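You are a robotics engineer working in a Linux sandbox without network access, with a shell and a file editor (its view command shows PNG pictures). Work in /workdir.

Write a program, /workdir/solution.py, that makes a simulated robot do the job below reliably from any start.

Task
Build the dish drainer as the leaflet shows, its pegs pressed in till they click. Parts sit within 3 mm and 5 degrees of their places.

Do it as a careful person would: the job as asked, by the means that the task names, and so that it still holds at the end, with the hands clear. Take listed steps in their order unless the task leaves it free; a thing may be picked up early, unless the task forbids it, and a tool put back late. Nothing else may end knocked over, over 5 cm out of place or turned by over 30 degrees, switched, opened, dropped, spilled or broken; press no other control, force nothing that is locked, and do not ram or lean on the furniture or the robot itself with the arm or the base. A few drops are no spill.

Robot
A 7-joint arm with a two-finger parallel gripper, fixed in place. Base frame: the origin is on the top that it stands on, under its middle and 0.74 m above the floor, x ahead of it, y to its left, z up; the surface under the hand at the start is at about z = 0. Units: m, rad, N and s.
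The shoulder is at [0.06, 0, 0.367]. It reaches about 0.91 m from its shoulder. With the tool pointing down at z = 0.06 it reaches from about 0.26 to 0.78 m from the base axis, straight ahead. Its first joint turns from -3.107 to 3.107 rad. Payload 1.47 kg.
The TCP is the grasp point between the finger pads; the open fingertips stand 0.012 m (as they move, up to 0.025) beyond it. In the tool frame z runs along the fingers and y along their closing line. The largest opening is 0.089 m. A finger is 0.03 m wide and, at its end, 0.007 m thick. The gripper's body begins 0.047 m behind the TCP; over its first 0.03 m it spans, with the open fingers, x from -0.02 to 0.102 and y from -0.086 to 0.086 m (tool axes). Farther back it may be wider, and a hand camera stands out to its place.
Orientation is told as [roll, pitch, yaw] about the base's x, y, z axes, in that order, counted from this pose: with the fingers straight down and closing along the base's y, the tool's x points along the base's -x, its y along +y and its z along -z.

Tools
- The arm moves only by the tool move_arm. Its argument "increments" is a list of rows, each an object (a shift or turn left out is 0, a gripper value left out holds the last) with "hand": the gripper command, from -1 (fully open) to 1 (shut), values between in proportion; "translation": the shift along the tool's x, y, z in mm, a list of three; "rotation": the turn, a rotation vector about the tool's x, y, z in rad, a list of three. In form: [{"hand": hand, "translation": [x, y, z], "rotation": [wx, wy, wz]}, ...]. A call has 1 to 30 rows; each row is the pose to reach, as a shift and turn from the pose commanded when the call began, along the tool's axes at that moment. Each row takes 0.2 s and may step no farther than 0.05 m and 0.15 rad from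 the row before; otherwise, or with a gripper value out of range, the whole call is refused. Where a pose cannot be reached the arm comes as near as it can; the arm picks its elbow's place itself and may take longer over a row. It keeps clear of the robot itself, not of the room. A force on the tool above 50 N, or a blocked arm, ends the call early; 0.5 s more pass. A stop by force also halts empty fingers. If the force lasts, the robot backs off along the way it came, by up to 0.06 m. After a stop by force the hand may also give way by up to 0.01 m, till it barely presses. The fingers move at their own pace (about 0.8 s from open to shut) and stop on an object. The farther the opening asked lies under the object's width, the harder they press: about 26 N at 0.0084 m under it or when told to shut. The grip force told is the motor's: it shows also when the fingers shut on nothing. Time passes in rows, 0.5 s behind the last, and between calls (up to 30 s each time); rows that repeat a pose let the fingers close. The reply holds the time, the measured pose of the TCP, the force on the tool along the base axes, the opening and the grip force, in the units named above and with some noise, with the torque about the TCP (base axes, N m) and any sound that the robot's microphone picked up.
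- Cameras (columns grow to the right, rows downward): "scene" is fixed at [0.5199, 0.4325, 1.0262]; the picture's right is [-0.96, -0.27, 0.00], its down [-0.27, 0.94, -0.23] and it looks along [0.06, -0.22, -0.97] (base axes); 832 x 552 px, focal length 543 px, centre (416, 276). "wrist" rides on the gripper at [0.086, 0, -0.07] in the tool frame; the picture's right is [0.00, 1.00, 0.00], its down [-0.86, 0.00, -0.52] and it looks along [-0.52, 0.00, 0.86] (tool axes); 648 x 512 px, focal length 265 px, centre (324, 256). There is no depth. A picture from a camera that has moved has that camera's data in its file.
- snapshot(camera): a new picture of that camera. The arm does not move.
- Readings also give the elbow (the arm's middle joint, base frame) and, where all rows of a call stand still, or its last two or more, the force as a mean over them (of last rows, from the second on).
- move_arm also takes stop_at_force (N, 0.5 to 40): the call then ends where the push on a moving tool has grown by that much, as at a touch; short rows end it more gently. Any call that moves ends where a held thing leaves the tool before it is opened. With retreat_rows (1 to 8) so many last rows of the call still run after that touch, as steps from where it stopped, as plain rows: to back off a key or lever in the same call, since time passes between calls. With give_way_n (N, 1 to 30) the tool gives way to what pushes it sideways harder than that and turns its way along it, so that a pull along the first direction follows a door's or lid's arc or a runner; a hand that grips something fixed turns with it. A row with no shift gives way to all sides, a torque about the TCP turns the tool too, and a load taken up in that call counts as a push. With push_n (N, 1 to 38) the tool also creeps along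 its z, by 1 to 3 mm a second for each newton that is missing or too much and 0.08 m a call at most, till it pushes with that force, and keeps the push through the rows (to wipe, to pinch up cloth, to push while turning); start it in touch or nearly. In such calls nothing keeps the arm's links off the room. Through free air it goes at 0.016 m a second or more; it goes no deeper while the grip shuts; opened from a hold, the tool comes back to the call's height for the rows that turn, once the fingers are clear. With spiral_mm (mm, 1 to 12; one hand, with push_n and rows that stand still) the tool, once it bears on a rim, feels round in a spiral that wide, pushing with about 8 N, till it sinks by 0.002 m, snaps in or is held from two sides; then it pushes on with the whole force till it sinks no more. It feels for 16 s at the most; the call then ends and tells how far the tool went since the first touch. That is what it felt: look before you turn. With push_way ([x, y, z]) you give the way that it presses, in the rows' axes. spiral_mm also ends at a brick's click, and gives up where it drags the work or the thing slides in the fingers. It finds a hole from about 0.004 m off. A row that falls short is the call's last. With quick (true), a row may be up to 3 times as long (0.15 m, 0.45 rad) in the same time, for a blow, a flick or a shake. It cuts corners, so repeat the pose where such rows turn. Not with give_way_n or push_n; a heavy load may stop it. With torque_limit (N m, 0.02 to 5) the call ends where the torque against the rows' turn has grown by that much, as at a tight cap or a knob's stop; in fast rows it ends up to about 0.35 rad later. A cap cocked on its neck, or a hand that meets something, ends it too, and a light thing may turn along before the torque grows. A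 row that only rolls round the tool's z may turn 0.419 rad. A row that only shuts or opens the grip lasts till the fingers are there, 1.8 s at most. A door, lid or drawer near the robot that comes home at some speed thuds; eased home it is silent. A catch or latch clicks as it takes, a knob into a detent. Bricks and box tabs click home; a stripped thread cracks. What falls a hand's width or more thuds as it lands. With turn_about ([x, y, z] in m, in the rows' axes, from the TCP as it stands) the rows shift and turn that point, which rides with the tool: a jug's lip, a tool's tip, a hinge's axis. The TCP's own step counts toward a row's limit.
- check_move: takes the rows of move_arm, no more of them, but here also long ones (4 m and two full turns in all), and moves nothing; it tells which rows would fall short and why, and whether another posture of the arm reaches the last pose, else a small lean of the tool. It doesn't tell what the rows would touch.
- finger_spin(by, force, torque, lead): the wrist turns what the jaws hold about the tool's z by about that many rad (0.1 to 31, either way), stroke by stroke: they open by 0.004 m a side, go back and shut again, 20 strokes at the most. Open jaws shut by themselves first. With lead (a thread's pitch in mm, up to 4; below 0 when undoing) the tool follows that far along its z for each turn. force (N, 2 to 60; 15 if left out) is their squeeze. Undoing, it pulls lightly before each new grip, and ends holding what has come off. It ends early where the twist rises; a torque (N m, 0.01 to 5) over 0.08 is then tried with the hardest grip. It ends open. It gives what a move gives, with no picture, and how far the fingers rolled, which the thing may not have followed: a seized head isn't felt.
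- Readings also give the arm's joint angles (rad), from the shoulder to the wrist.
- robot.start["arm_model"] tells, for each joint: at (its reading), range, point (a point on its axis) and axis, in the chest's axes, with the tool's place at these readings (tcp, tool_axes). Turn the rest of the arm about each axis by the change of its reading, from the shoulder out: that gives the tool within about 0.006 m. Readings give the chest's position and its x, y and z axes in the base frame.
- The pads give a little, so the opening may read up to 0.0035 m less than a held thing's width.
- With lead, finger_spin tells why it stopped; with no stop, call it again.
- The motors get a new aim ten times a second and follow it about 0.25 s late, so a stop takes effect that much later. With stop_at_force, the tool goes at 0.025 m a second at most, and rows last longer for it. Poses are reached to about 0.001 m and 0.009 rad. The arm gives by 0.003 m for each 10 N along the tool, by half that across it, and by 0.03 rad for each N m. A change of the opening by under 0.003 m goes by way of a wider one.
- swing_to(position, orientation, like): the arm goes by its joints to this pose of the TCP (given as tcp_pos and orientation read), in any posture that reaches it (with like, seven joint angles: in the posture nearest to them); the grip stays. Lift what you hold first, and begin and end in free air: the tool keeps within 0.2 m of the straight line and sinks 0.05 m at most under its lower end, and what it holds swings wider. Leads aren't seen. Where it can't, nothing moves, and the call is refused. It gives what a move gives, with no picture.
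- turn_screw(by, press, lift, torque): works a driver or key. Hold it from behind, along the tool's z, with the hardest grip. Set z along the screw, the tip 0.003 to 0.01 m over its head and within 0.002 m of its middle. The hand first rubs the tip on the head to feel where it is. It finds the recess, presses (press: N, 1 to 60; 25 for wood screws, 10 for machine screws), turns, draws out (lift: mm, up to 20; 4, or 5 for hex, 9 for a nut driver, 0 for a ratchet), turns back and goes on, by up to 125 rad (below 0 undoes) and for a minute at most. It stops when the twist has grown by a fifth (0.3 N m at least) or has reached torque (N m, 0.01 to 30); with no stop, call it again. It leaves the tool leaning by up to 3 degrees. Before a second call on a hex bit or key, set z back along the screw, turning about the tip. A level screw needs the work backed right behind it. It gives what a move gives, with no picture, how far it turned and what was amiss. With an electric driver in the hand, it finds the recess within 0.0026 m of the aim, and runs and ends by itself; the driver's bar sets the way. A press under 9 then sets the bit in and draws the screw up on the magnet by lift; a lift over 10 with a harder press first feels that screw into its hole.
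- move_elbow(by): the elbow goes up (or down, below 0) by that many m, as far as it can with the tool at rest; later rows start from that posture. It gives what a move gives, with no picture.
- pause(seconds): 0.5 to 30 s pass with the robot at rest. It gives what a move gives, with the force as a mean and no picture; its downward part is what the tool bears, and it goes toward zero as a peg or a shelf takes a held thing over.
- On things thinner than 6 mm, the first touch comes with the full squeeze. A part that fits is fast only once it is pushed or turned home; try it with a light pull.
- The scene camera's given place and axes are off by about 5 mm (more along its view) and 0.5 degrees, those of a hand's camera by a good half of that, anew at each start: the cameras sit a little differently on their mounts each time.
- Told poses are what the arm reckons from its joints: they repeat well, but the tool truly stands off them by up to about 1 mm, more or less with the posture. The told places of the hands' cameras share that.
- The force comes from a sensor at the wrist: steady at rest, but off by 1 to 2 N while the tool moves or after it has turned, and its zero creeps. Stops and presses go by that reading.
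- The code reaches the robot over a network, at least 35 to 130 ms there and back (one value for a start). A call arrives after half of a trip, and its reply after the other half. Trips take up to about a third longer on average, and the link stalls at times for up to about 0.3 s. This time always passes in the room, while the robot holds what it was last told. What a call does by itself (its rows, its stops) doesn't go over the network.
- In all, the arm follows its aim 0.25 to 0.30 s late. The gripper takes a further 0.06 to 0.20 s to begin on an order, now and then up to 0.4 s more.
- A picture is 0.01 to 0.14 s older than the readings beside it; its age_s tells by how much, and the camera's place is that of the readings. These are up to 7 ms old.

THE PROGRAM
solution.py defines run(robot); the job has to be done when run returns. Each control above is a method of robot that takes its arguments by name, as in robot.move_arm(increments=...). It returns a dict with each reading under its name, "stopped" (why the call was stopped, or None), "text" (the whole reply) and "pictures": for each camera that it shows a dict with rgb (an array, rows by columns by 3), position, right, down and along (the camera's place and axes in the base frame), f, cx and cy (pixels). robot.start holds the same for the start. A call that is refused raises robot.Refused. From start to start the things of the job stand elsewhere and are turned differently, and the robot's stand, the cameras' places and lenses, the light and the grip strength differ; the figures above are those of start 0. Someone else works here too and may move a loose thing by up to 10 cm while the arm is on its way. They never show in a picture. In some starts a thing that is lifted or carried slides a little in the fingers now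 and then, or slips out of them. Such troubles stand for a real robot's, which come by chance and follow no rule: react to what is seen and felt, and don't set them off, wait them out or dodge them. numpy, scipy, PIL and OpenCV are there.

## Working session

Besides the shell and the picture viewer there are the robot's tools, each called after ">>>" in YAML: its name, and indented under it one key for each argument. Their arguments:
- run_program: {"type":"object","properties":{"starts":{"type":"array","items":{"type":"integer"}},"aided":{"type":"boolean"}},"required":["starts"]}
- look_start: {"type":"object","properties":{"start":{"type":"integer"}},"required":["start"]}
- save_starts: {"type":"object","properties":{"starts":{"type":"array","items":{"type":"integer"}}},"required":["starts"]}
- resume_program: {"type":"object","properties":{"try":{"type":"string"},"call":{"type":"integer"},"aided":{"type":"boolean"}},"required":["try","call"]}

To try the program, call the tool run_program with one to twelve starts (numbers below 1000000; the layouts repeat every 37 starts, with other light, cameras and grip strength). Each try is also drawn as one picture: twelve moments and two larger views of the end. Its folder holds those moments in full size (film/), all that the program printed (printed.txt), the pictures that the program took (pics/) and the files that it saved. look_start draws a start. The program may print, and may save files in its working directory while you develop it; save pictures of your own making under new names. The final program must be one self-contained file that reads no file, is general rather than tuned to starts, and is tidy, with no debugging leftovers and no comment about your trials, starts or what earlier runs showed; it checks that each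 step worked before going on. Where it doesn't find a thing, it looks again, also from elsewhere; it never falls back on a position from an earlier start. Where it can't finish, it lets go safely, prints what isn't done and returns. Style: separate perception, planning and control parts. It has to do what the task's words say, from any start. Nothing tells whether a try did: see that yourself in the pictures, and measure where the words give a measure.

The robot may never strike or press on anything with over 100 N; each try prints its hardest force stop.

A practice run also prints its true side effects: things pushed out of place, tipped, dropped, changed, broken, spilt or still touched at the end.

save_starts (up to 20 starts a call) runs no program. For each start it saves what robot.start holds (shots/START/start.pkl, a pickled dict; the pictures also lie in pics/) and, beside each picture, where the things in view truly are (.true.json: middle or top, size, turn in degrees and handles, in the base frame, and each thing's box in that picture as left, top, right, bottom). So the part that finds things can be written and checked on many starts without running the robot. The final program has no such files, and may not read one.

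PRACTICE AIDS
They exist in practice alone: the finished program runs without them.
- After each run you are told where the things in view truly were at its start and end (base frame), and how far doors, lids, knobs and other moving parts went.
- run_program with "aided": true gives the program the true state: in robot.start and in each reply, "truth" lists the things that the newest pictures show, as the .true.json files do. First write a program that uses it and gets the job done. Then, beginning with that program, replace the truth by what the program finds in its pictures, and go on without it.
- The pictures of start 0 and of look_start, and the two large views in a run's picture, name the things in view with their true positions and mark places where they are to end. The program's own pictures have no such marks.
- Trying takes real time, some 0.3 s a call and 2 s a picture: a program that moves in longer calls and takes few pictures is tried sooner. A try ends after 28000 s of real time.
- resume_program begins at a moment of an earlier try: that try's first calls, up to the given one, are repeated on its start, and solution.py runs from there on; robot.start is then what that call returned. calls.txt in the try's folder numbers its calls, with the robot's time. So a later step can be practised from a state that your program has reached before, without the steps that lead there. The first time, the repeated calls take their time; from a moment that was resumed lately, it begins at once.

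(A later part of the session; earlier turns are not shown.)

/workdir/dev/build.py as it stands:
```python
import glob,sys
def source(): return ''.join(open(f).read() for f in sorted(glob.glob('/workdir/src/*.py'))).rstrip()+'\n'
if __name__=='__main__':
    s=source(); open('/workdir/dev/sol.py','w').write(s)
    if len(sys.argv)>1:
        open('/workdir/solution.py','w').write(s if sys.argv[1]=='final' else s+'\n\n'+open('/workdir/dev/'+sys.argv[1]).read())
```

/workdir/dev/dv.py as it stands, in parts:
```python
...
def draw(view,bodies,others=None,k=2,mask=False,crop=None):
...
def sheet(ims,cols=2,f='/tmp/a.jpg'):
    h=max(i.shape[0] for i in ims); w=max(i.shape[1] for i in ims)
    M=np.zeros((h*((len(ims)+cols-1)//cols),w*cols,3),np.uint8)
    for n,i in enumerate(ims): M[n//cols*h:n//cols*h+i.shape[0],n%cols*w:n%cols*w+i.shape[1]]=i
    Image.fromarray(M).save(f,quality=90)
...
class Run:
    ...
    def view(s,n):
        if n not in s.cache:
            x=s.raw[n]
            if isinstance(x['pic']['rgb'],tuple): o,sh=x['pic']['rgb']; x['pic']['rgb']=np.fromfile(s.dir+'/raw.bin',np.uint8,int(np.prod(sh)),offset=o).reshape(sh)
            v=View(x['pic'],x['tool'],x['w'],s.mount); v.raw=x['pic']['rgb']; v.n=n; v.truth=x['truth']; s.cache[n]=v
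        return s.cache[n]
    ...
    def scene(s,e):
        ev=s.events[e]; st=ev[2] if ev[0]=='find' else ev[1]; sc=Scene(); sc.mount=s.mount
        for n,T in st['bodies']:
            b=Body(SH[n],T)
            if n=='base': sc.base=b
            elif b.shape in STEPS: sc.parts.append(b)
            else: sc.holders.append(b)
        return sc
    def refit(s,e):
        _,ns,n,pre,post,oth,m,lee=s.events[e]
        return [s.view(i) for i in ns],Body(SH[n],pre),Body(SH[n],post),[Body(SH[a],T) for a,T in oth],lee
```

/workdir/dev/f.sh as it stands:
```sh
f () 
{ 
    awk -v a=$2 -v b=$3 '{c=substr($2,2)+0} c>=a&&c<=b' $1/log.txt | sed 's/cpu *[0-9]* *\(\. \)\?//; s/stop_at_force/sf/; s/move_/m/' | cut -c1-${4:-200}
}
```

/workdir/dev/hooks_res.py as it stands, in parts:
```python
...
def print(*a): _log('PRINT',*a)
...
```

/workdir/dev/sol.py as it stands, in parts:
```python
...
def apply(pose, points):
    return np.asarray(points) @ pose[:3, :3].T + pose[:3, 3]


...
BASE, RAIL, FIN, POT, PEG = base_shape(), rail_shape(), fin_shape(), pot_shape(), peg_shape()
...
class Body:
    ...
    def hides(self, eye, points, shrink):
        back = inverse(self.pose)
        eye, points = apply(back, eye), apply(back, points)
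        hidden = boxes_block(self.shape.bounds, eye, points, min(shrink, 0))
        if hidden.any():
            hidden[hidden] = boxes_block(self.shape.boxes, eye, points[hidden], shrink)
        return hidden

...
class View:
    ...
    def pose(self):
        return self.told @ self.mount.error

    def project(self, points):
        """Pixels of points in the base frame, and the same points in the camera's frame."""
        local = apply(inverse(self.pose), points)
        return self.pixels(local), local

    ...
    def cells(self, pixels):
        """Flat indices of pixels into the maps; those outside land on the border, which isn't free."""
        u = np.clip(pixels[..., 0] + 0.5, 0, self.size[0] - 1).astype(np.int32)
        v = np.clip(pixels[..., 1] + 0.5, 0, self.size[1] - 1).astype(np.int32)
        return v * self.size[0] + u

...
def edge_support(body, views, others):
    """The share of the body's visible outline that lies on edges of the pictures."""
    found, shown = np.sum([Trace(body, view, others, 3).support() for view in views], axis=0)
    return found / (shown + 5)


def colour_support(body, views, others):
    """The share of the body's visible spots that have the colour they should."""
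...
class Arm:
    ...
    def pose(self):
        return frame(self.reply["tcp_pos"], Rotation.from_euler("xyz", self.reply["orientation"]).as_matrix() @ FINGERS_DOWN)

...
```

```bash
cd /workdir/runs; . ../dev/f.sh; f 027_start81 132 146 230; echo; f 027_start81 172 180 230; echo; f 027_start85 130 141 230; echo;  f 027_start85 165 180 230; echo; f 027_start82 296 306 230
```

```text
207.6 c132 REFIT e35 follow_board base 0.64 d [-0.2, 0.1, 0.1] [0.0, 0.0, -0.0] err [0.3, -0.5, -1.6] tilt 0.0/0
207.6 c132 REFIT e36 check_seated fin 0.83 d [-0.3, -0.3, -0.2] [0.3, -0.4, -0.0] err [0.0, -0.9, -1.0] tilt 0.5/0
207.6 c132 PLAN e37 fin [871.0, 44.0, 47.0] hold [0.0, 0.0, 70.0] depth 24 cant -26 open 29 pick (270, [-0.0, -26.0]) place (270, [0.0, 0.0]) 
211.2 c133 m 1  [0.6548, -0.0018, 0.1599] F [-0.1, 0.3, 0.3] w 0.0288 0.1 q3 -0.014 lag [-0.2, -0.4, -0.2]
212.7 c134 swing 0  [0.8471, 0.045, 0.1601] F [-0.9, -0.6, 1.1] w 0.0288 0.0 q3 -0.017 lag [0.5, 0.1, 0.0]
213.7 c135 m 1  [0.8453, 0.0448, 0.1202] F [-0.1, 0.0, 0.1] w 0.0288 0.1 q3 -0.016 lag [-1.3, -0.1, -1.2]
214.5 c136 m 1  [0.8467, 0.0451, 0.1215] F [-0.7, -0.3, 1.2] w 0.0288 0.0 q3 -0.016 lag [0.1, 0.2, 0.1]
214.5 c137 REFIT e38 check_before_taking fin 0.68 d [0.4, -0.5, 0.1] [0.2, -0.1, 0.0] err [1.1, -1.0, -1.0] tilt 0.2/0
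215.9 c138 m 2  [0.852, 0.0443, 0.1109] F [-0.6, 0.1, 1.3] w 0.0288 0.1 q3 -0.014 lag [-0.2, 0.2, 0.2]
218.0 c139 m 7 {'sf': 8} [0.8657, 0.0431, 0.0844] F [-0.3, 0.3, 0.0] w 0.0288 0.0 q3 -0.009 lag [0.1, -0.7, 0.8]
219.5 c140 m 1  [0.8645, 0.0434, 0.0839] F [-4.2, 0.1, 2.1] w 0.0168 14.1 q3 -0.009 lag [-1.1, -0.4, 0.3]
221.1 c141 m 2 {'sf': 8} [0.8629, 0.0435, 0.0886] F [-4.6, -0.1, -1.6] w 0.0155 8.7 q3 -0.007 lag [-2.7, -0.3, -4.0]
222.6 c142 m 8 {'sf': 12} [0.8532, 0.0432, 0.0898] F [-2.6, -1.1, 0.5] w 0.0112 18.3 q3 -0.003 stopped in row 4: FORCE lag [0.0, 0.0, 0.0]
223.4 c143 m 1  [0.8531, 0.0432, 0.0899] F [-2.9, -0.3, 0.6] w 0.0112 18.4 q3 -0.003 lag [-0.1, 0.0, 0.1]
224.7 c144 m 1  [0.854, 0.0433, 0.0891] F [0.2, -0.2, -0.2] w 0.0293 0.1 q3 -0.003 lag [0.8, 0.1, -0.7]
224.7 c144 PRINT Looking again: the fin is stuck.
225.7 c145 m 1  [0.854, 0.0433, 0.089] F [0.2, -0.6, -0.2] w 0.0393 0.1 q3 -0.003 lag [0.8, 0.1, -0.8]
228.2 c146 m 9 {'sf': 20} [0.8353, 0.0433, 0.1292] F [0.2, 0.3, -0.3] w 0.0393 0.1 q3 -0.002 lag [0.5, -0.1, -1.7]

268.8 c172 REFIT e42 check_before_taking fin 0.71 d [-0.5, -0.7, -0.1] [0.2, 0.0, 0.2] err [0.8, -1.0, -0.8] tilt 0.3/0
270.1 c173 m 2  [0.8519, 0.044, 0.1121] F [0.3, 0.4, 0.0] w 0.028 0.0 q3 0.003 lag [0.0, -0.1, 0.0]
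272.2 c174 m 7 {'sf': 8} [0.8636, 0.0439, 0.0849] F [0.0, -0.2, 0.0] w 0.028 0.0 q3 0.007 lag [-0.1, -0.2, 0.4]
274.2 c175 m 1  [0.8623, 0.044, 0.0855] F [-4.2, -0.1, 1.9] w 0.0147 8.6 q3 0.009 lag [-1.4, -0.1, 1.0]
275.3 c176 m 2 {'sf': 8} [0.8619, 0.0442, 0.0911] F [-4.1, 0.1, -0.8] w 0.0145 8.1 q3 0.009 lag [-1.8, 0.1, -2.4]
276.8 c177 m 7 {'sf': 12} [0.8502, 0.044, 0.0918] F [-3.4, -0.6, 1.2] w 0.0092 18.0 q3 0.01 stopped in row 4: FORCE lag [0.0, 0.0, 0.0]
277.6 c178 m 1  [0.8498, 0.044, 0.0919] F [-3.7, 0.1, 1.0] w 0.0088 17.5 q3 0.01 lag [-0.4, 0.0, 0.1]
279.4 c179 m 1  [0.8498, 0.044, 0.092] F [0.0, -0.3, 0.0] w 0.0272 0.0 q3 0.012 lag [-0.4, 0.0, 0.2]
279.4 c179 PRINT Looking again: the fin is stuck.
280.4 c180 m 1  [0.8498, 0.044, 0.0918] F [-0.2, -0.3, 0.1] w 0.0372 0.0 q3 0.012 lag [-0.4, 0.0, 0.0]

206.0 c130 m 1  [0.6555, 0.0001, 0.1648] F [0.0, 0.1, -0.1] w 0.0288 0.0 q3 -0.005 lag [-0.0, -0.4, -0.1]
207.4 c131 swing 0  [0.8454, 0.0465, 0.1643] F [1.7, -2.0, 0.3] w 0.0288 0.1 q3 -0.014 lag [-0.9, -0.6, -0.6]
208.5 c132 m 2  [0.8461, 0.0468, 0.121] F [1.7, -1.6, 0.4] w 0.0288 0.1 q3 -0.01 lag [-0.2, -0.3, -0.2]
208.5 c133 REFIT e38 check_before_taking fin 0.72 d [0.1, -0.1, -0.2] [0.2, -0.2, 0.1] err [0.5, 1.9, -1.6] tilt 0.3/0
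209.8 c134 m 2  [0.8515, 0.0466, 0.1106] F [1.9, -1.5, 0.5] w 0.0288 0.0 q3 -0.009 lag [0.0, -0.2, 0.5]
211.8 c135 m 7 {'sf': 8} [0.8651, 0.0472, 0.0827] F [-0.1, 0.0, 0.0] w 0.0288 0.1 q3 -0.005 lag [0.3, 0.2, -0.0]
213.0 c136 m 1  [0.8636, 0.047, 0.0832] F [-3.7, 0.0, 1.6] w 0.0168 9.7 q3 0.0 lag [-1.2, -0.0, 0.5]
214.0 c137 m 2 {'sf': 8} [0.8621, 0.0464, 0.088] F [-3.3, -0.3, -1.7] w 0.0155 8.2 q3 0.003 lag [-2.7, -0.6, -3.7]
215.5 c138 m 8 {'sf': 12} [0.8518, 0.0468, 0.09] F [-0.1, 0.6, -0.2] w 0.0101 13.8 q3 0.002 stopped in row 4: FORCE lag [0.0, 0.0, 0.0]
216.8 c139 m 1  [0.8513, 0.0467, 0.0904] F [-2.9, 0.0, 2.4] w 0.0097 13.7 q3 0.003 lag [-0.5, -0.1, 0.4]
218.0 c140 m 1  [0.8521, 0.0466, 0.0889] F [-0.1, 0.0, -0.1] w 0.0296 0.2 q3 0.002 lag [0.3, -0.2, -1.1]
218.0 c140 PRINT Looking again: the fin is stuck.
219.2 c141 m 1  [0.8521, 0.0466, 0.0889] F [0.0, -0.1, 0.2] w 0.0397 0.1 q3 0.002 lag [0.3, -0.2, -1.1]

259.0 c165 m 1  [0.5505, 0.0313, 0.2012] F [-3.6, 2.5, -2.0] w 0.0296 0.0 q3 -0.035 lag [0.4, 0.0, -0.3]
261.6 c166 swing 0  [0.8466, 0.0465, 0.2013] F [-1.6, 0.7, 0.2] w 0.0296 0.0 q3 -0.028 lag [0.5, -0.3, -0.2]
262.7 c167 m 2  [0.8463, 0.047, 0.1225] F [-2.0, 0.6, -0.3] w 0.0296 0.2 q3 -0.035 lag [0.2, 0.2, 0.8]
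262.7 c168 REFIT e42 check_before_taking fin 0.70 d [0.2, 0.1, -0.4] [-0.1, 0.0, -0.1] err [0.6, 2.1, -1.1] tilt 0.2/0
264.1 c169 m 2  [0.8519, 0.0473, 0.1113] F [-1.4, 0.2, 0.1] w 0.0296 0.0 q3 -0.037 lag [0.3, 0.3, 0.7]
266.1 c170 m 7 {'sf': 8} [0.8647, 0.0471, 0.0833] F [-0.1, 0.6, 0.7] w 0.0296 0.1 q3 -0.037 lag [0.1, 0.3, 0.4]
267.8 c171 m 1  [0.8632, 0.0467, 0.0833] F [-2.8, 1.1, 1.4] w 0.0164 8.7 q3 -0.037 lag [-1.4, -0.1, 0.4]
268.8 c172 m 2 {'sf': 8} [0.8623, 0.0462, 0.09] F [-3.6, -0.1, -1.0] w 0.0155 7.0 q3 -0.037 lag [-2.3, -0.6, -1.9]
271.0 c173 m 8 {'sf': 12} [0.8344, 0.0463, 0.1117] F [0.1, 0.1, 0.0] w 0.0061 8.3 q3 -0.047 lag [-0.2, -0.5, 0.8]
274.2 c174 m 12  [0.6378, 0.0009, 0.1455] F [0.0, 1.4, -0.8] w 0.0061 7.9 q3 -0.014 lag [-0.3, 0.0, 0.2]
274.2 c175 HELD e43 fin 0.66 d [-0.3, 0.2, 1.0] err [0.4, 1.1, 1.3] tilt 0.1/1
274.2 c175 REFIT e44 follow_board base 0.45 d [-0.0, -0.6, 0.6] [0.0, 0.0, -0.1] err [0.0, 1.1, -1.1] tilt 0.0/0
275.4 c176 m 1  [0.638, -0.0009, 0.1453] F [-0.1, 0.8, -0.7] w 0.0061 8.4 q3 -0.017 lag [-0.4, -0.8, -0.2]
276.2 c177 m 1  [0.6388, 0.0007, 0.146] F [0.1, 0.9, -0.9] w 0.0061 8.5 q3 -0.017 lag [-0.0, -0.0, 0.5]
278.6 c178 m 9 {'sf': 8} [0.6393, 0.0004, 0.105] F [-2.2, 0.1, 4.1] w 0.0061 8.5 q3 -0.021 lag [0.5, -0.3, 2.5]
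278.6 c178 INSERT True fin [0.9, 0.5, 1.0] 
279.4 c179 m 1  [0.6393, 0.0004, 0.1057] F [0.0, -0.3, -0.3] w 0.0061 8.6 q3 -0.019 lag [0.0, 0.0, 0.2]
280.4 c180 m 1  [0.6394, 0.0003, 0.1057] F [-0.2, -0.2, 0.1] w 0.0181 0.1 q3 -0.019 lag [0.1, -0.1, 0.2]

461.4 c296 swing 0  [0.8461, 0.0942, 0.166] F [-0.3, 0.0, -0.3] w 0.0288 0.2 q3 -0.023 lag [-0.7, -0.6, 0.3]
463.2 c297 m 2  [0.8468, 0.0953, 0.1215] F [0.1, 0.2, -0.1] w 0.0288 0.1 q3 -0.023 lag [-0.0, 0.5, 0.3]
463.2 c298 REFIT e58 check_before_taking fin 0.73 d [-0.2, -0.5, -0.1] [0.0, -0.2, 0.0] err [0.5, -1.0, -1.4] tilt 0.2/0
464.4 c299 m 2  [0.8518, 0.0943, 0.1107] F [-0.1, 0.0, -0.3] w 0.0288 0.0 q3 -0.021 lag [0.1, 0.1, 0.4]
466.4 c300 m 7 {'sf': 8} [0.865, 0.0944, 0.0838] F [0.4, -0.1, 0.1] w 0.0288 0.0 q3 -0.016 lag [0.2, 0.4, 0.8]
467.6 c301 m 1  [0.864, 0.0941, 0.0829] F [-3.4, -0.5, 1.2] w 0.0168 7.5 q3 -0.016 lag [-0.8, 0.1, -0.1]
468.5 c302 m 2 {'sf': 8} [0.8628, 0.0941, 0.0893] F [-3.3, -0.1, -0.7] w 0.016 6.6 q3 -0.016 lag [-2.0, 0.1, -2.7]
470.1 c303 m 8 {'sf': 12} [0.8517, 0.0942, 0.0955] F [-0.5, -0.2, 3.7] w 0.006 9.4 q3 -0.01 stopped in row 5: FORCE lag [0.0, 0.0, 0.0]
470.8 c304 m 1  [0.8518, 0.0942, 0.0955] F [-0.3, 0.0, 3.4] w 0.006 9.1 q3 -0.012 lag [0.1, 0.0, 0.0]
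472.0 c305 m 1  [0.8497, 0.0944, 0.0894] F [0.3, 0.2, 0.0] w 0.0288 0.0 q3 -0.014 lag [-2.0, 0.2, -6.1]
472.0 c305 PRINT Looking again: the fin is stuck.
473.4 c306 m 1  [0.8496, 0.0944, 0.0893] F [0.0, -0.1, 0.0] w 0.0388 0.1 q3 -0.014 lag [-2.1, 0.2, -6.2]
```

```bash
cd /workdir/runs; grep -v '^ *[0-9.]* c[0-9]* cpu *[0-9]* *\. ' 027_start87/log.txt | grep -v '^ *[0-9.]* c[0-9]* cpu *[0-9]*     ' | cut -c1-210 | sed 's/cpu *//' | head -150
```

```text
 29.6 c25 3 CALIB True [529.4, -19.6, 22.3] [0.0, 0.0, 0.0] mount [-2.4, 1.1, -0.9] [0.1, 0.0, -0.3]
 29.6 c25 20 FOUND e0 {}
 29.6 c25 21 PLAN e1 rail [330.0, -20.0, 22.0] hold [0.0, 0.0, 31.0] depth 22 cant 0 open 38 pick (90, [0.0, 0.0]) place (180, [0.0, 0.0]) 
 53.6 c29 21 REFIT e2 check_before_taking rail 0.80 d [0.3, -0.1, 0.2] [-0.2, 0.3, 0.1] err [-0.2, 0.2, -0.2] tilt 0.2/0
 64.7 c35 22 HELD e3 rail 0.76 d [0.0, -0.4, -0.2] err [-0.2, 0.4, -1.0] tilt 0.1/0
 64.7 c35 22 REFIT e4 follow_board base 0.64 d [0.1, -0.5, 0.5] [0.0, 0.0, 0.0] err [-0.5, -0.1, -1.4] tilt 0.0/0
 69.5 c38 22 INSERT True rail [0.4, -0.9, -0.2] 
 73.7 c43 22 REFIT e5 follow_board base 0.45 d [0.3, 0.2, -0.4] [0.0, 0.0, 0.1] err [-0.2, 0.1, -1.7] tilt 0.0/0
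 73.7 c43 22 REFIT e6 check_seated rail 0.74 d [0.3, -0.5, 0.1] [-0.0, -0.2, -0.1] err [0.2, -0.4, -0.5] tilt 0.2/0
 73.7 c43 23 PLAN e7 rail [272.0, -20.0, 22.0] hold [23.0, 0.0, 33.0] depth 22 cant -7 open 41 pick (89, [-15.0, 7.0]) place (180, [0.0, -15.0]) 
 80.5 c47 24 REFIT e8 check_before_taking rail 0.76 d [-0.2, 0.3, -0.3] [0.2, 0.1, 0.1] err [-0.3, 0.1, -0.5] tilt 0.6/0
 93.1 c53 25 HELD e9 rail 0.80 d [0.0, 0.2, 1.3] err [-0.6, -0.5, -0.5] tilt 0.4/0
 93.1 c53 25 REFIT e10 follow_board base 0.65 d [-0.3, -0.0, -0.1] [0.0, 0.0, -0.0] err [-0.5, 0.1, -1.8] tilt 0.0/0
 98.1 c56 25 INSERT True rail [-0.1, -0.6, 0.0] 
103.0 c61 25 REFIT e11 follow_board base 0.47 d [0.1, 0.1, -0.3] [0.0, 0.0, 0.0] err [-0.4, 0.1, -2.1] tilt 0.0/0
103.0 c61 25 REFIT e12 check_seated rail 0.78 d [-0.2, -0.6, 0.3] [0.2, -0.3, -0.0] err [-0.6, 0.6, -0.6] tilt 0.4/0
103.0 c61 26 PLAN e13 fin [734.0, -5.0, 47.0] hold [0.0, 0.0, 64.0] depth 30 cant 0 open 17 pick (90, [0.0, -0.0]) place (90, [0.0, 0.0]) 
107.9 c64 26 REFIT e14 check_before_taking fin 0.72 d [0.3, 0.9, 0.1] [0.0, -0.1, 0.0] err [0.1, 0.9, -1.1] tilt 0.2/0
117.9 c70 27 HELD e15 fin 0.58 d [0.3, -0.1, 1.4] err [0.0, 0.9, 0.1] tilt 0.0/0
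117.9 c70 27 REFIT e16 follow_board base 0.56 d [0.1, 0.1, 0.4] [0.0, 0.0, 0.1] err [-0.2, 0.2, -1.7] tilt 0.0/0
121.8 c72 27 INSERT True fin [0.5, -0.1, 1.0] 
126.3 c77 27 REFIT e17 follow_board base 0.56 d [0.1, -0.3, -0.1] [0.0, 0.0, -0.2] err [-0.2, -0.0, -1.8] tilt 0.0/0
126.3 c77 27 REFIT e18 check_seated fin 0.26 d [-0.3, 0.0, -1.3] [-0.1, -0.3, 0.1] err [-0.5, 1.0, -2.2] tilt 0.3/0
126.3 c77 27 PRINT Looking again: the fin doesn't look seated.
156.9 c101 30 REFIT e19 follow_board base 0.66 d [-0.3, 0.3, 0.0] [0.0, 0.0, 0.0] err [-0.4, 0.2, -1.8] tilt 0.0/0
156.9 c101 33 FOUND e20 {}
156.9 c101 34 PLAN e21 fin [768.0, -5.0, 47.0] hold [0.0, 0.0, 64.0] depth 30 cant 0 open 17 pick (90, [0.0, -0.0]) place (90, [0.0, 0.0]) 
170.2 c106 34 REFIT e22 check_before_taking fin 0.77 d [0.8, 0.6, 0.1] [0.1, -0.0, -0.1] err [0.8, 0.8, -1.3] tilt 0.3/0
180.1 c112 35 HELD e23 fin 0.59 d [0.4, 0.2, 2.0] err [0.4, 0.7, 0.4] tilt 0.1/0
180.1 c112 35 REFIT e24 follow_board base 0.54 d [0.6, -0.0, 0.2] [0.0, 0.0, 0.0] err [0.1, 0.2, -1.6] tilt 0.0/0
184.6 c115 35 INSERT True fin [0.4, 0.2, 1.4] 
189.4 c120 36 REFIT e25 follow_board base 0.50 d [-0.1, 0.0, 0.1] [0.0, 0.0, -0.1] err [0.0, 0.2, -1.5] tilt 0.0/0
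189.4 c120 36 REFIT e26 check_seated fin 0.35 d [-0.3, 0.2, -0.9] [-0.2, -0.2, 0.2] err [-0.3, 0.4, -1.5] tilt 0.3/0
189.4 c120 36 PRINT Looking again: the fin doesn't look seated.
218.0 c143 38 REFIT e27 follow_board base 0.67 d [-0.5, 0.1, -0.1] [0.0, 0.0, 0.1] err [-0.5, 0.3, -1.7] tilt 0.0/0
218.0 c143 42 FOUND e28 {}
218.0 c143 43 PLAN e29 fin [802.0, -5.0, 47.0] hold [0.0, 0.0, 70.0] depth 24 cant 8 open 20 pick (90, [0.0, -8.0]) place (90, [0.0, 0.0]) 
229.6 c147 43 REFIT e30 check_before_taking fin 0.72 d [0.4, 0.6, 0.0] [0.0, 0.5, -0.0] err [0.2, 0.7, -1.1] tilt 0.2/0
239.9 c154 43 HELD e31 fin 0.57 d [0.6, -0.2, 1.9] err [0.6, 1.1, -0.2] tilt 0.1/0
239.9 c154 44 REFIT e32 follow_board base 0.45 d [0.5, -0.4, 0.1] [0.0, 0.0, -0.1] err [0.1, -0.1, -1.6] tilt 0.0/0
243.4 c156 44 INSERT True fin [0.7, 0.3, 1.0] 
248.0 c161 44 REFIT e33 follow_board base 0.48 d [0.2, 0.0, -0.2] [0.0, 0.0, -0.1] err [0.3, -0.1, -1.7] tilt 0.0/0
248.0 c161 44 REFIT e34 check_seated fin 0.32 d [-0.3, 0.2, -0.9] [-0.1, -0.3, 0.2] err [-0.1, 0.1, -1.7] tilt 0.3/0
248.0 c161 44 PRINT Looking again: the fin doesn't look seated.
277.9 c184 47 REFIT e35 follow_board base 0.65 d [-0.7, 0.4, 0.0] [0.0, 0.0, 0.1] err [-0.5, 0.3, -1.7] tilt 0.0/0
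277.9 c184 50 FOUND e36 {}
277.9 c184 52 PLAN e37 fin [836.0, -5.0, 47.0] hold [0.0, 0.0, 70.0] depth 24 cant 16 open 24 pick (90, [0.0, -16.0]) place (90, [0.0, 0.0]) 
289.6 c188 52 REFIT e38 check_before_taking fin 0.73 d [0.6, 0.4, 0.0] [-0.1, 0.1, -0.3] err [0.2, 0.6, -0.7] tilt 0.2/0
300.1 c195 52 HELD e39 fin 0.56 d [0.2, 0.0, 1.5] err [0.3, 0.6, 0.2] tilt 0.2/0
300.1 c195 52 REFIT e40 follow_board base 0.42 d [0.3, -0.2, -0.1] [0.0, 0.0, -0.1] err [-0.2, 0.2, -1.8] tilt 0.0/0
303.6 c197 52 INSERT True fin [0.8, -0.2, 0.9] 
307.8 c202 53 REFIT e41 follow_board base 0.52 d [-0.0, -0.3, 0.6] [0.0, 0.0, 0.0] err [-0.2, -0.2, -1.2] tilt 0.0/0
307.8 c202 53 REFIT e42 check_seated fin 0.37 d [0.0, 0.3, -1.3] [-0.1, -0.3, 0.2] err [-1.2, 1.1, -1.6] tilt 0.3/0
307.8 c202 55 PLAN e43 fin [870.0, -6.0, 48.0] hold [0.0, 0.0, 70.0] depth 24 cant 23 open 28 pick (90, [-0.0, -23.0]) place (90, [0.0, 0.0]) 
316.2 c207 55 REFIT e44 check_before_taking fin 0.61 d [0.1, 0.6, -0.6] [-0.2, -0.1, -0.1] err [-0.3, 0.0, -0.5] tilt 0.3/0
327.5 c214 55 HELD e45 fin 0.58 d [0.0, 0.4, 0.5] err [0.0, 0.1, 1.0] tilt 0.5/0
327.5 c214 55 REFIT e46 follow_board base 0.37 d [0.2, 0.0, 0.1] [0.0, 0.0, 0.0] err [0.0, -0.2, -1.1] tilt 0.0/0
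331.8 c217 55 INSERT True fin [0.4, -0.4, 1.3] 
336.2 c222 56 REFIT e47 follow_board base 0.53 d [-0.1, 0.1, 0.2] [0.0, 0.0, 0.1] err [-0.1, -0.1, -0.8] tilt 0.0/0
336.2 c222 56 REFIT e48 check_seated fin 0.42 d [-0.1, -0.3, -1.7] [-0.1, -0.3, -0.1] err [-0.2, 0.8, -1.6] tilt 0.3/0
336.2 c222 58 PLAN e49 pot [198.0, -46.0, 57.0] hold [-0.0, 0.0, 73.0] depth 44 cant 0 open 82 pick (165, [8.0, 32.0]) place (135, [23.0, 23.0]) 
343.4 c226 58 REFIT e50 check_before_taking pot 0.71 d [-0.9, 1.2, -0.7] [0.5, 0.1, -0.6] err [-0.6, 0.5, 0.3] tilt 0.9/0
346.4 c228 58 PRINT Looking again: the fingers were held up on their way to the pot.
353.3 c233 58 TRUTH elsewhere cutlery pot [0.184, -0.019, 0.056] 180.0 0
373.8 c251 61 REFIT e51 follow_board base 0.67 d [-0.3, 0.4, -0.8] [0.0, 0.0, -0.1] err [-0.4, 0.3, -1.6] tilt 0.0/0
373.8 c251 144 FOUND e52 {}
373.8 c251 147 PLAN e53 pot [185.0, -18.0, 56.0] hold [-0.0, 0.0, 73.0] depth 44 cant 0 open 82 pick (165, [8.0, 32.0]) place (135, [23.0, 23.0]) 
407.4 c255 147 REFIT e54 check_before_taking pot 0.71 d [-0.8, 0.6, -0.3] [0.3, -0.2, -2.0] err [-0.2, 1.1, 0.0] tilt 0.7/0
417.9 c261 147 HELD e55 pot 0.65 d [3.1, -2.6, 3.3] err [2.9, -2.1, 4.1] tilt 2.5/1
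417.9 c261 147 REFIT e56 follow_board base 0.44 d [0.7, 0.4, 0.7] [0.0, 0.0, 0.0] err [0.3, 0.7, -1.0] tilt 0.0/0
422.9 c264 148 INSERT True pot [1.3, -1.1, 4.7] 
427.6 c269 148 REFIT e57 follow_board base 0.70 d [-0.1, -0.3, 0.1] [0.0, 0.0, 0.1] err [0.2, 0.4, -0.9] tilt 0.0/0
427.6 c269 148 REFIT e58 check_seated pot 0.78 d [-0.5, -0.4, -0.4] [-0.1, -0.3, 0.2] err [-0.2, -0.2, -0.6] tilt 0.3/0
427.6 c269 148 PLAN e59 peg [430.0, 132.0, 54.0] hold [0.0, 0.0, 85.0] depth 44 cant 0 open 32 pick (195, [0.0, 0.0]) place (180, [0.0, 0.0]) 
432.0 c273 149 REFIT e60 check_before_taking peg 0.62 d [0.2, 0.3, -0.1] [-0.1, 0.1, -0.0] err [0.1, 0.4, -0.0] tilt 0.4/0
442.2 c279 149 HELD e61 peg 0.67 d [0.1, -0.2, -1.9] err [-0.9, -0.3, -2.1] tilt 0.8/1
442.2 c279 149 REFIT e62 follow_board base 0.62 d [-1.0, -0.1, -0.8] [0.0, 0.0, -0.1] err [-0.9, 0.3, -1.6] tilt 0.0/0
446.9 c282 149 INSERT True peg [1.4, 0.0, 0.1] clicked
453.9 c288 150 REFIT e63 follow_board base 0.67 d [0.1, -0.1, -0.2] [0.0, 0.0, 0.1] err [-0.8, 0.2, -1.8] tilt 0.0/0
453.9 c288 150 REFIT e64 check_seated peg 0.70 d [0.4, -0.3, -0.5] [-0.0, 0.6, 0.0] err [-1.5, 0.1, -2.7] tilt 0.6/1
453.9 c288 150 PLAN e65 peg [371.0, 132.0, 53.0] hold [0.0, 0.0, 85.0] depth 44 cant 0 open 32 pick (210, [0.0, 0.0]) place (180, [0.0, 0.0]) 
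459.0 c292 150 REFIT e66 check_before_taking peg 0.63 d [0.5, 0.6, -0.0] [0.1, 0.1, -0.0] err [-0.6, 0.1, -0.8] tilt 0.6/0
468.9 c298 151 HELD e67 peg 0.68 d [0.2, -0.6, -0.6] err [0.3, -0.6, -1.0] tilt 0.3/1
468.9 c298 151 REFIT e68 follow_board base 0.42 d [0.8, -0.2, 0.1] [0.0, 0.0, 0.0] err [0.1, -0.0, -1.7] tilt 0.0/0
474.7 c302 151 INSERT True peg [1.2, -0.3, -0.8] clicked
480.0 c308 151 REFIT e69 follow_board base 0.60 d [0.2, 0.2, -0.1] [0.0, 0.0, -0.0] err [0.2, 0.2, -1.8] tilt 0.0/0
480.0 c308 151 REFIT e70 check_seated peg 0.68 d [0.0, 0.1, -0.3] [-0.2, 0.3, -0.0] err [0.2, 0.4, -1.5] tilt 0.3/0
480.0 c308 152 PLAN e71 peg [314.0, 131.0, 53.0] hold [0.0, 0.0, 85.0] depth 44 cant 0 open 32 pick (210, [0.0, 0.0]) place (180, [0.0, 0.0]) 
484.9 c312 152 REFIT e72 check_before_taking peg 0.62 d [-0.2, 0.9, 0.0] [0.0, 0.0, -0.0] err [-0.0, 0.3, -0.6] tilt 0.5/0
494.9 c318 153 HELD e73 peg 0.64 d [-1.3, 0.2, -1.5] err [-1.0, 0.4, -1.5] tilt 0.6/0
494.9 c318 153 REFIT e74 follow_board base 0.52 d [-0.8, 0.4, 0.2] [0.0, 0.0, -0.1] err [-0.5, 0.6, -1.6] tilt 0.0/0
500.7 c322 153 INSERT True peg [1.8, 0.1, -0.9] clicked
506.0 c328 153 REFIT e75 follow_board base 0.57 d [0.0, -0.5, -0.3] [0.0, 0.0, -0.0] err [-0.5, 0.1, -2.0] tilt 0.0/0
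506.0 c328 153 REFIT e76 check_seated peg 0.68 d [0.3, -0.1, -1.3] [-0.4, 0.6, 0.0] err [-1.2, -0.0, -2.7] tilt 0.8/1
506.0 c328 154 PLAN e77 peg [256.0, 132.0, 53.0] hold [1.0, 0.0, 85.0] depth 44 cant 0 open 32 pick (210, [-6.0, 11.0]) place (180, [-0.0, 12.0]) 
510.8 c332 154 REFIT e78 check_before_taking peg 0.74 d [0.1, 0.8, -0.0] [-0.1, 0.1, 0.0] err [-0.1, 0.4, -0.7] tilt 0.6/0
520.8 c338 154 HELD e79 peg 0.70 d [-0.4, -0.3, -0.0] err [-0.6, 0.1, -1.4] tilt 0.2/0
520.8 c338 154 REFIT e80 follow_board base 0.64 d [-0.1, 0.1, 0.3] [0.0, 0.0, -0.1] err [-0.6, 0.2, -1.7] tilt 0.0/0
526.5 c342 155 INSERT True peg [1.7, -0.0, -0.5] clicked
532.3 c348 155 REFIT e81 follow_board base 0.54 d [0.2, -0.1, 0.0] [0.0, 0.0, 0.0] err [-0.4, 0.1, -1.7] tilt 0.0/0
532.3 c348 155 REFIT e82 check_seated peg 0.73 d [0.1, -0.1, -1.1] [-0.2, 0.2, 0.0] err [-0.3, 0.1, -2.1] tilt 0.3/1
532.3 c348 155 PLAN e83 peg [198.0, 131.0, 55.0] hold [1.0, 1.0, 85.0] depth 44 cant 0 open 32 pick (225, [-16.0, 16.0]) place (195, [-6.0, 21.0]) 
536.6 c352 156 REFIT e84 check_before_taking peg 0.74 d [0.2, 1.4, -0.2] [-0.3, 0.2, -0.0] err [0.7, 0.9, 0.7] tilt 1.0/0
547.0 c358 156 HELD e85 peg 0.57 d [-2.9, -1.2, -8.7] err [-1.6, -0.4, -7.7] tilt 4.8/1
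547.0 c358 156 REFIT e86 follow_board base 0.44 d [0.5, 0.2, 0.2] [0.0, 0.0, 0.0] err [0.0, 0.3, -1.5] tilt 0.0/0
552.2 c362 156 INSERT True peg [1.3, 0.0, -2.9] 
564.9 c374 157 REFIT e87 follow_board base 0.46 d [-0.2, 0.0, -0.4] [0.0, 0.0, 0.0] err [-0.2, 0.3, -1.9] tilt 0.0/0
564.9 c374 157 REFIT e88 check_seated peg 0.68 d [-0.3, 0.1, 1.2] [0.1, -0.3, -0.0] err [0.5, 0.4, -0.0] tilt 0.4/1
575.2 c381 158 REFIT e89 follow_board base 0.52 d [0.0, -0.2, 0.2] [0.0, 0.0, 0.0] err [-0.2, 0.2, -1.7] tilt 0.0/0
575.2 c381 159 INSPECT rail[0.2, -0.6, 0.5]/0.1 fin[0.6, -0.4, 0.2]/0.1 fin[0.6, -0.4, 0.4]/0.2 fin[0.5, -0.8, 0.5]/0.5 pot[-0.1, -0.1, 0.3]/0.0 peg[0.3, -0.2, 1.0]/0.5 peg[0.3, -0.2, 0.1]/0.2 peg[0.8, -0.1,
580.1 c384 159 TRUTH elsewhere slotted rail [0.57, -0.011, 0.037] 0.0 0
580.1 c384 159 TRUTH elsewhere plate fin [0.638, -0.052, 0.066] -180.0 0
580.1 c384 159 TRUTH elsewhere plate fin [0.605, -0.052, 0.066] -180.0 0
600.8 c402 161 REFIT e90 follow_board base 0.44 d [-0.4, 0.1, -0.1] [0.0, 0.0, -0.1] err [-0.5, 0.3, -1.8] tilt 0.0/0
600.8 c402 238 FOUND e91 {'rail': 1, 'fin': 1}
649.5 c418 260 FOUND e92 {'fin': 1}
649.5 c418 260 PRINT Looking again: a fin can't be found.
699.6 c441 262 REFIT e94 follow_board base 0.56 d [0.1, 0.0, -0.0] [0.0, 0.0, 0.0] err [-0.5, 0.4, -1.8] tilt 0.0/0
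699.6 c441 320 FOUND e95 {'fin': 1}
747.6 c458 335 FOUND e96 {'fin': 1}
747.6 c458 335 PRINT Looking again: a fin can't be found.
790.5 c481 337 REFIT e98 follow_board base 0.57 d [0.0, 0.0, 0.1] [0.0, 0.0, -0.0] err [-0.4, 0.4, -1.8] tilt 0.0/0
790.5 c481 396 FOUND e99 {'fin': 1}
838.9 c497 416 FOUND e100 {'fin': 1}
838.9 c497 416 PRINT Looking again: a fin can't be found.
885.4 c520 418 REFIT e102 follow_board base 0.56 d [-0.1, -0.0, -0.0] [0.0, 0.0, -0.0] err [-0.5, 0.3, -1.8] tilt 0.0/0
885.4 c520 484 FOUND e103 {'fin': 1}
932.5 c536 503 FOUND e104 {'fin': 1}
932.5 c536 503 PRINT Looking again: a fin can't be found.
978.2 c559 505 REFIT e106 follow_board base 0.56 d [0.2, -0.1, 0.1] [0.0, 0.0, 0.0] err [-0.3, 0.2, -1.6] tilt 0.0/0
978.2 c559 570 FOUND e107 {'fin': 1}
1025.3 c575 587 FOUND e108 {'fin': 1}
1025.3 c575 587 PRINT Looking again: a fin can't be found.
1070.9 c599 590 REFIT e110 follow_board base 0.57 d [-0.1, 0.1, -0.1] [0.0, 0.0, 0.0] err [-0.4, 0.4, -1.8] tilt 0.0/0
1070.9 c599 660 FOUND e111 {'fin': 1}
1118.6 c615 682 FOUND e112 {'fin': 1}
1118.6 c615 682 PRINT Looking again: a fin can't be found.
1168.8 c639 685 REFIT e114 follow_board base 0.55 d [0.1, -0.0, -0.0] [0.0, 0.0, 0.0] err [-0.4, 0.3, -1.8] tilt 0.0/0
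1168.8 c639 749 FOUND e115 {'fin': 1}
1217.3 c656 770 FOUND e116 {'fin': 1}
1217.3 c656 770 PRINT Looking again: a fin can't be found.
1266.2 c679 772 REFIT e118 follow_board base 0.56 d [-0.0, 0.1, 0.0] [0.0, 0.0, -0.1] err [-0.4, 0.4, -1.8] tilt 0.0/0
1266.2 c679 847 FOUND e119 {'fin': 1}
1314.8 c695 867 FOUND e120 {'fin': 1}
1314.8 c695 867 PRINT Looking again: a fin can't be found.
1362.7 c718 869 REFIT e122 follow_board base 0.56 d [-0.1, -0.1, 0.1] [0.0, 0.0, -0.0] err [-0.5, 0.3, -1.7] tilt 0.0/0
1362.7 c718 947 FOUND e123 {'fin': 1}
1413.2 c736 967 FOUND e124 {'fin': 1}
1413.2 c736 967 PRINT Looking again: a fin can't be found.
1461.5 c759 970 REFIT e126 follow_board base 0.51 d [-0.2, 0.0, -0.2] [0.0, 0.0, 0.0] err [-0.7, 0.4, -1.9] tilt 0.0/0
```

```bash
cd /workdir/runs; grep -c "fin is stuck" 01[0-5]_*/log.txt 02*/log.txt | grep -v ':0'; ls 027_start87/pics | head -20; ls 027_start87/pics | wc -l; cat ../dev/dv.py; cat ../dev/mont.py; cat ../dev/t_find.py
```

```text
012_start51/log.txt:1
013_start37/log.txt:1
013_start42/log.txt:5
013_start47/log.txt:1
013_start51/log.txt:7
013_start57/log.txt:1
020_start64/log.txt:1
020_start67/log.txt:1
027_start81/log.txt:4
027_start82/log.txt:1
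027_start84/log.txt:1
027_start85/log.txt:1
027_start86/log.txt:3
000_scene.json
000_scene.png
000_wrist.json
000_wrist.png
003_wrist.json
003_wrist.png
007_wrist.json
007_wrist.png
012_wrist.json
012_wrist.png
014_wrist.json
014_wrist.png
017_wrist.json
017_wrist.png
020_wrist.json
020_wrist.png
022_wrist.json
022_wrist.png
026_wrist.json
026_wrist.png
480
import sys,pickle,glob,time,json,os
sys.path.insert(0,'/workdir/dev')
import build; open('/workdir/dev/sol.py','w').write(build.source())
import sol
from sol import *
from PIL import Image
np.set_printoptions(precision=4,suppress=True,linewidth=170)
_s=pickle.load(open('/workdir/shots/0/start.pkl','rb'))
def campose(p): return frame(p['position'],Rotation.from_matrix(np.column_stack([p[k] for k in ('right','down','along')])).as_matrix())
CAM=inverse(frame(_s['tcp_pos'],Rotation.from_euler('xyz',_s['orientation']).as_matrix()@FINGERS_DOWN))@campose(_s['pictures']['wrist'])
def mkview(p,mount,w=0.0888):
    v=View(p,campose(p)@inverse(CAM),w,mount); v.raw=p['rgb']; return v
def draw(view,bodies,others=None,k=2,mask=False,crop=None):
    im=cv2.resize(view.raw,None,fx=k,fy=k,interpolation=cv2.INTER_CUBIC)
    if mask:
        m=cv2.resize(view.free.reshape(view.size[::-1]).astype(np.uint8),None,fx=k,fy=k,interpolation=0); im[m==0]=im[m==0]*0.7+[0,0,70]
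    for b in bodies:
        if b.shape.edges is None: continue
        t=Trace(b,view,[o for o in (bodies if others is None else others) if o is not b],3)
        ok=(t.weights*np.exp(-0.5*(t.offsets/0.9)**2)).max(axis=1) if len(t.index) else []
        for p,o in zip(t.pixels,ok):
            q=((p+0.5)*k-0.5)*16; cv2.circle(im,(int(q[0]),int(q[1])),20,(0,255,0) if o>0.5 else (255,0,0),-1,cv2.LINE_AA,4)
    if crop: im=im[crop[1]*k:crop[3]*k,crop[0]*k:crop[2]*k]
    return im
def sheet(ims,cols=2,f='/tmp/a.jpg'):
    h=max(i.shape[0] for i in ims); w=max(i.shape[1] for i in ims)
    M=np.zeros((h*((len(ims)+cols-1)//cols),w*cols,3),np.uint8)
    for n,i in enumerate(ims): M[n//cols*h:n//cols*h+i.shape[0],n%cols*w:n%cols*w+i.shape[1]]=i
    Image.fromarray(M).save(f,quality=90)
def show(T): return '%s %s'%(np.round(T[:3,3]*1000,2),np.round(rotvec_of(T[:3,:3])/DEG,2))
def nominal(by):
    B=[Body(BASE,frame((0.53,by,0.023)))]
    B+=[Body(RAIL,frame((x,by,0.008),turn(Z*90*DEG))) for x in (0.33,0.272)]
    B+=[Body(FIN,frame((0.734+0.034*k,by+0.015,0.017))) for k in range(5)]
    B+=[Body(POT,frame((0.198,by-0.025,0.008)))]
    B+=[Body(PEG,frame((0.43-0.058*k,by+0.152,0.008))) for k in range(5)]
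    return B
def dimfit(make,p0,poses,views,others,blurs=(3,2,1.3,0.8,0.8),sig=3,boxes=None):
    """make(p)->edges array; fits p (mm) with bodies fixed at poses"""
    p=np.array(p0,float)
    def body(p,T):
        s=Shape.__new__(Shape); s.edges=make(p); s.boxes=boxes if boxes is not None else np.array([box((900,901),(0,1),(0,1))]); s.middle=np.zeros(3); return Body(s,T)
    for blur in blurs:
        N=np.eye(len(p))/sig**2; r=-(p-p0)/sig**2; sup=np.zeros(2)
        for T in poses:
            b=body(p,T); oth=[o for o in others if np.abs(o.pose-T).max()>1e-9]
            bs=[body(p+1e-4*e,T) for e in np.eye(len(p))]
            for v in views:
                t=Trace(b,v,oth,math.ceil(2.5*blur))
                if not len(t.index): continue
                miss,w,_,_=t.equations(blur); sup+=t.support()
                eye=apply(inverse(T),v.pose[:3,3])
                J=np.array([((v.project(apply(T,outline_samples(x.shape,eye)[0][t.index]))[0]-t.pixels)*t.normals).sum(1)/1e-4 for x in bs]).T
                N+=(J.T*w)@J; r-=(J.T*w)@miss
        p=p+np.linalg.solve(N,r)
    return np.round(p,2),round(sup[0]/sup[1],2)
def jointmount(B,V,m,n=4):
    for blur in (2,1.3,0.8,0.8)[:n]:
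        N=np.eye(6)*1e3; r=np.zeros(6)
        for b in B:
            for v in V:
                t=Trace(b,v,[o for o in B if o is not b],math.ceil(2.5*blur))
                miss,w,_,J=t.equations(blur); N+=(J.T*w)@J; r-=(J.T*w)@miss
        d=np.linalg.solve(N,r); m.error=m.error@frame(d[:3],turn(d[3:]))
def survey(s,run='008'):
    S=pickle.load(open(f'/workdir/runs/{run}_start{s}/shots.pkl','rb')); m=Mount()
    V=[mkview(x[2]['pictures']['wrist'],m) for x in S]
    T={}
    for x in S:
        for t in x[2]['truth']: T[(t['name'],tuple(t['centre']))]=t
    return V,m,list(T.values())

SH={s.name:s for s in (BASE,RAIL,FIN,POT,PEG,COMB,PEG_HOLDER)}
class Run:
    def __init__(s,name):
        d=glob.glob(f'/workdir/runs/{name}')[0]; s.raw,s.events,s.start=pickle.load(open(d+'/dump.pkl','rb')); s.mount=Mount(); s.cache={}; s.dir=d
        for e in s.events:
            if e[0]=='find': s.mount.error=e[2]['mount']; break
    def view(s,n):
        if n not in s.cache:
            x=s.raw[n]
            if isinstance(x['pic']['rgb'],tuple): o,sh=x['pic']['rgb']; x['pic']['rgb']=np.fromfile(s.dir+'/raw.bin',np.uint8,int(np.prod(sh)),offset=o).reshape(sh)
            v=View(x['pic'],x['tool'],x['w'],s.mount); v.raw=x['pic']['rgb']; v.n=n; v.truth=x['truth']; s.cache[n]=v
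        return s.cache[n]
    def bycall(s,*c): return [s.view(n) for n,x in enumerate(s.raw) if any(a<=x['call']<=b for a,b in [k if isinstance(k,tuple) else (k,k) for k in c])]
    def scene(s,e):
        ev=s.events[e]; st=ev[2] if ev[0]=='find' else ev[1]; sc=Scene(); sc.mount=s.mount
        for n,T in st['bodies']:
            b=Body(SH[n],T)
            if n=='base': sc.base=b
            elif b.shape in STEPS: sc.parts.append(b)
            else: sc.holders.append(b)
        return sc
    def refit(s,e):
        _,ns,n,pre,post,oth,m,lee=s.events[e]
        return [s.view(i) for i in ns],Body(SH[n],pre),Body(SH[n],post),[Body(SH[a],T) for a,T in oth],lee
import sys
from PIL import Image, ImageDraw
def mont(files,out,cols=2,scale=1.5,crop=None):
    ims=[Image.open(f).convert('RGB') for f in files]
    if crop: ims=[i.crop(crop) for i in ims]
    ims=[i.resize((int(i.width*scale),int(i.height*scale)),Image.LANCZOS) for i in ims]
    w=max(i.width for i in ims); h=max(i.height for i in ims)
    M=Image.new('RGB',(w*cols,h*((len(ims)+cols-1)//cols)))
    for k,(i,f) in enumerate(zip(ims,files)):
        ImageDraw.Draw(i).text((3,3),f[-40:],fill='red'); M.paste(i,(k%cols*w,k//cols*h))
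    M.save(out,quality=92)
if __name__=='__main__':
    mont(sys.argv[4:],sys.argv[1],int(sys.argv[2]),float(sys.argv[3]))
"""re-runs recorded surveys that followed a trouble and compares with the truth"""
from dv import *
import re
NM={'rail':'slotted rail','fin':'plate fin','pot':'cutlery pot','peg':'cup peg'}
pat=sys.argv[1:]
for d in sorted(sum([glob.glob(f'/workdir/runs/{p}') for p in pat],[])):
    if not os.path.exists(d+'/dump.pkl'): continue
    try: R=Run(d.split('/')[-1])
    except Exception as e: continue
    first=True
    for e,ev in enumerate(R.events):
        if ev[0]!='find': continue
        if first: first=False; continue
        if len(ev[1])>9: continue
        sc=R.scene(e); R.cache={}; V=[R.view(n) for n in ev[1]]
        T=list({(t['name'],tuple(t['centre'])):t for v in V for t in v.truth}.values())
        def err(b):
            c=[t for t in T if t['name']==NM[b.shape.name]]
            t=min(c,key=lambda t:np.linalg.norm(b.middle-t['centre']))
            return np.linalg.norm(b.middle-t['centre'])*1000,math.degrees(math.acos(np.clip(b.pose[2,2],-1,1))),t['tilt'],t
        odd=[p for p in sc.parts if not any(sc.sits_in(p,s) for s in SEATS) and (p.pose[2,2]<0.99 or err(p)[0]>4 or (p.shape is RAIL and p.middle[2]>0.027))]
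        if not odd and not any(map(sc.missing,STEPS)): continue
        old=['%s %.0fmm %.0f/%d'%(p.shape.name,*err(p)[:3]) for p in odd]
        for p in odd: sc.parts.remove(p)
        n=len(sc.parts); t0=time.time(); sc.find_parts(V)
        new=['%s %.2f %.0fmm %.0f/%d'%(p.shape.name,likeness(p,V,sc.others(p)),*err(p)[:3]) for p in sc.parts[n:]]
        print(d.split('/')[-1],e,'OLD',old,'NEW',new,{s.name:sc.missing(s) for s in STEPS if sc.missing(s)} or '','%.0fs'%(time.time()-t0),flush=True)
```

```bash
cd /workdir/dev; cat > t.py <<'E'
from dv import *
R=Run('027_start87')
V,pre,post,oth,lee=R.refit(18)
v=V[0]
print(edge_support(post,V,oth),colour_support(post,V,oth))
sc=R.scene(95)
W=[R.view(n) for n in R.events[95][1]]
def teal(v): return np.repeat(v._colours[0].reshape(v.size[::-1])[...,None],3,2)
sheet([draw(v,[post],oth,k=1),teal(v),draw(W[0],[],k=1),teal(W[0]),draw(W[1],[],k=1),teal(W[1]),draw(W[2],[],k=1),teal(W[2])],4)
E
./py t.py
```

```text
0.7914998573694546 0.33468136191368103
```

View /tmp/a.jpg

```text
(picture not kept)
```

```bash
cd /workdir/dev; cat > t.py <<'E'
from dv import *
def idx(v):
    rgb=cv2.GaussianBlur(np.asarray(v.raw,np.float32),(0,0),0.7).reshape(-1,3)
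    some=rgb[v.free][::7]; top=some.max(axis=1)
    greys=np.vstack([some[(np.ptp(some,axis=1)<0.2*top)&(top>50)&(top<245)],np.ones((50,3))])
    c=np.median(greys/greys[:,1:2],axis=0)
    r,g,b=(rgb/c).T
    return (g-r)/(g+r+20),c,rgb
for d in sorted(glob.glob('/workdir/runs/027_*')+glob.glob('/workdir/runs/020_*')+glob.glob('/workdir/runs/021_*')):
    R=Run(d.split('/')[-1])
    fin=[];bg=[];cs=[];wh=[]
    for e,ev in enumerate(R.events):
        if ev[0]=='refit' and ev[2]=='fin' and len(ev[1])==1 and ev[7] is not None and len(fin)<12:
            V,pre,post,oth,lee=R.refit(e); v=V[0]
            t,c,rgb=idx(v); cs.append(c)
            sp=apply(post.pose,FIN.spots); cells=v.cells(v.project(sp)[0]); sh=v.free[cells]
            for o in oth: sh=sh&~o.hides(v.pose[:3,3],sp,0)
            fin.append(t[cells][sh])
            base=[o for o in oth if o.shape is BASE][0]
            g=np.mgrid[-0.35:0.35:0.01,-0.1:0.15:0.01,0:1].reshape(3,-1).T
            inb=(np.abs(g[:,0])<0.15)&(np.abs(g[:,1])<0.1)
            g[~inb,2]=-0.015
            sp=apply(base.pose,g); cells=v.cells(v.project(sp)[0]); sh=v.free[cells]
            for o in oth+[post]:
                if o.shape is not BASE: sh=sh&~o.hides(v.pose[:3,3],sp,-0.004)
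            bg.append(t[cells][sh&~inb]); wh.append(t[cells][sh&inb])
    f=np.concatenate(fin); b=np.concatenate(bg); w=np.concatenate(wh)
    print(d[-11:],'cast',np.mean(cs,0)[[0,2]].round(2),'fin',np.percentile(f,[2,10,25,50,90]).round(3),'board',np.percentile(b,[50,90,98]).round(3),'base',np.percentile(w,[50,90,98]).round(3))
E
./py t.py
```

```text
020_start60 cast [1.   0.96] fin [0.097 0.123 0.15  0.231 0.308] board [0.002 0.014 0.021] base [-0.01   0.     0.004]
020_start61 cast [1.01 0.93] fin [0.083 0.106 0.14  0.211 0.288] board [0.005 0.013 0.019] base [-0.011  0.002  0.007]
020_start62 cast [1.01 0.95] fin [0.103 0.124 0.163 0.263 0.319] board [0.006 0.019 0.026] base [-0.006  0.002  0.006]
020_start63 cast [1.02 0.96] fin [0.077 0.109 0.137 0.241 0.305] board [0.001 0.008 0.012] base [0.003 0.011 0.012]
020_start64 cast [1.02 0.94] fin [0.084 0.112 0.137 0.241 0.306] board [0.002 0.011 0.017] base [-0.004  0.012  0.019]
020_start65 cast [1.01 0.96] fin [0.109 0.124 0.146 0.24  0.307] board [0.005 0.018 0.025] base [-0.006  0.001  0.003]
020_start66 cast [0.97 0.98] fin [0.099 0.12  0.145 0.249 0.308] board [0.002 0.021 0.026] base [-0.017  0.     0.002]
020_start67 cast [1.   0.97] fin [0.084 0.108 0.145 0.234 0.301] board [0.009 0.02  0.025] base [-0.005  0.007  0.009]
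021_start68 cast [0.99 0.92] fin [0.097 0.128 0.148 0.247 0.311] board [0.005 0.019 0.026] base [-0.007  0.     0.003]
021_start69 cast [1.02 0.94] fin [0.102 0.12  0.15  0.236 0.304] board [0.004 0.014 0.021] base [-0.009  0.005  0.014]
021_start70 cast [1.01 0.96] fin [0.091 0.12  0.144 0.235 0.302] board [0.002 0.01  0.017] base [-0.007  0.005  0.013]
021_start71 cast [0.98 0.97] fin [0.087 0.123 0.151 0.252 0.31 ] board [0.004 0.025 0.031] base [-0.005  0.001  0.003]
021_start72 cast [1.04 0.92] fin [0.098 0.124 0.149 0.233 0.302] board [0.002 0.014 0.018] base [-0.007 -0.001  0.001]
021_start73 cast [1.03 0.93] fin [0.089 0.115 0.142 0.233 0.307] board [0.002 0.01  0.016] base [-0.009  0.003  0.01 ]
027_start80 cast [1.   0.99] fin [0.098 0.129 0.154 0.247 0.307] board [0.006 0.023 0.029] base [-0.004  0.001  0.003]
027_start81 cast [1.03 0.98] fin [0.106 0.134 0.191 0.261 0.306] board [0.003 0.017 0.022] base [-0.005  0.001  0.006]
027_start82 cast [1.02 0.92] fin [0.091 0.12  0.182 0.261 0.324] board [0.001 0.011 0.018] base [-0.008  0.01   0.013]
027_start83 cast [1.06 0.9 ] fin [0.086 0.112 0.137 0.229 0.304] board [-0.     0.007  0.03 ] base [0.002 0.029 0.031]
027_start84 cast [0.99 0.98] fin [0.096 0.126 0.188 0.265 0.326] board [0.003 0.017 0.023] base [-0.008  0.001  0.005]
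027_start85 cast [1.01 0.96] fin [0.091 0.115 0.151 0.241 0.302] board [0.002 0.008 0.014] base [-0.003  0.003  0.004]
027_start86 cast [1.   0.97] fin [0.078 0.107 0.178 0.241 0.297] board [0.003 0.008 0.012] base [-0.01   0.     0.003]
027_start87 cast [1.   0.89] fin [0.008 0.042 0.076 0.14  0.231] board [-0.059 -0.051  0.   ] base [-0.052  0.002  0.007]
```

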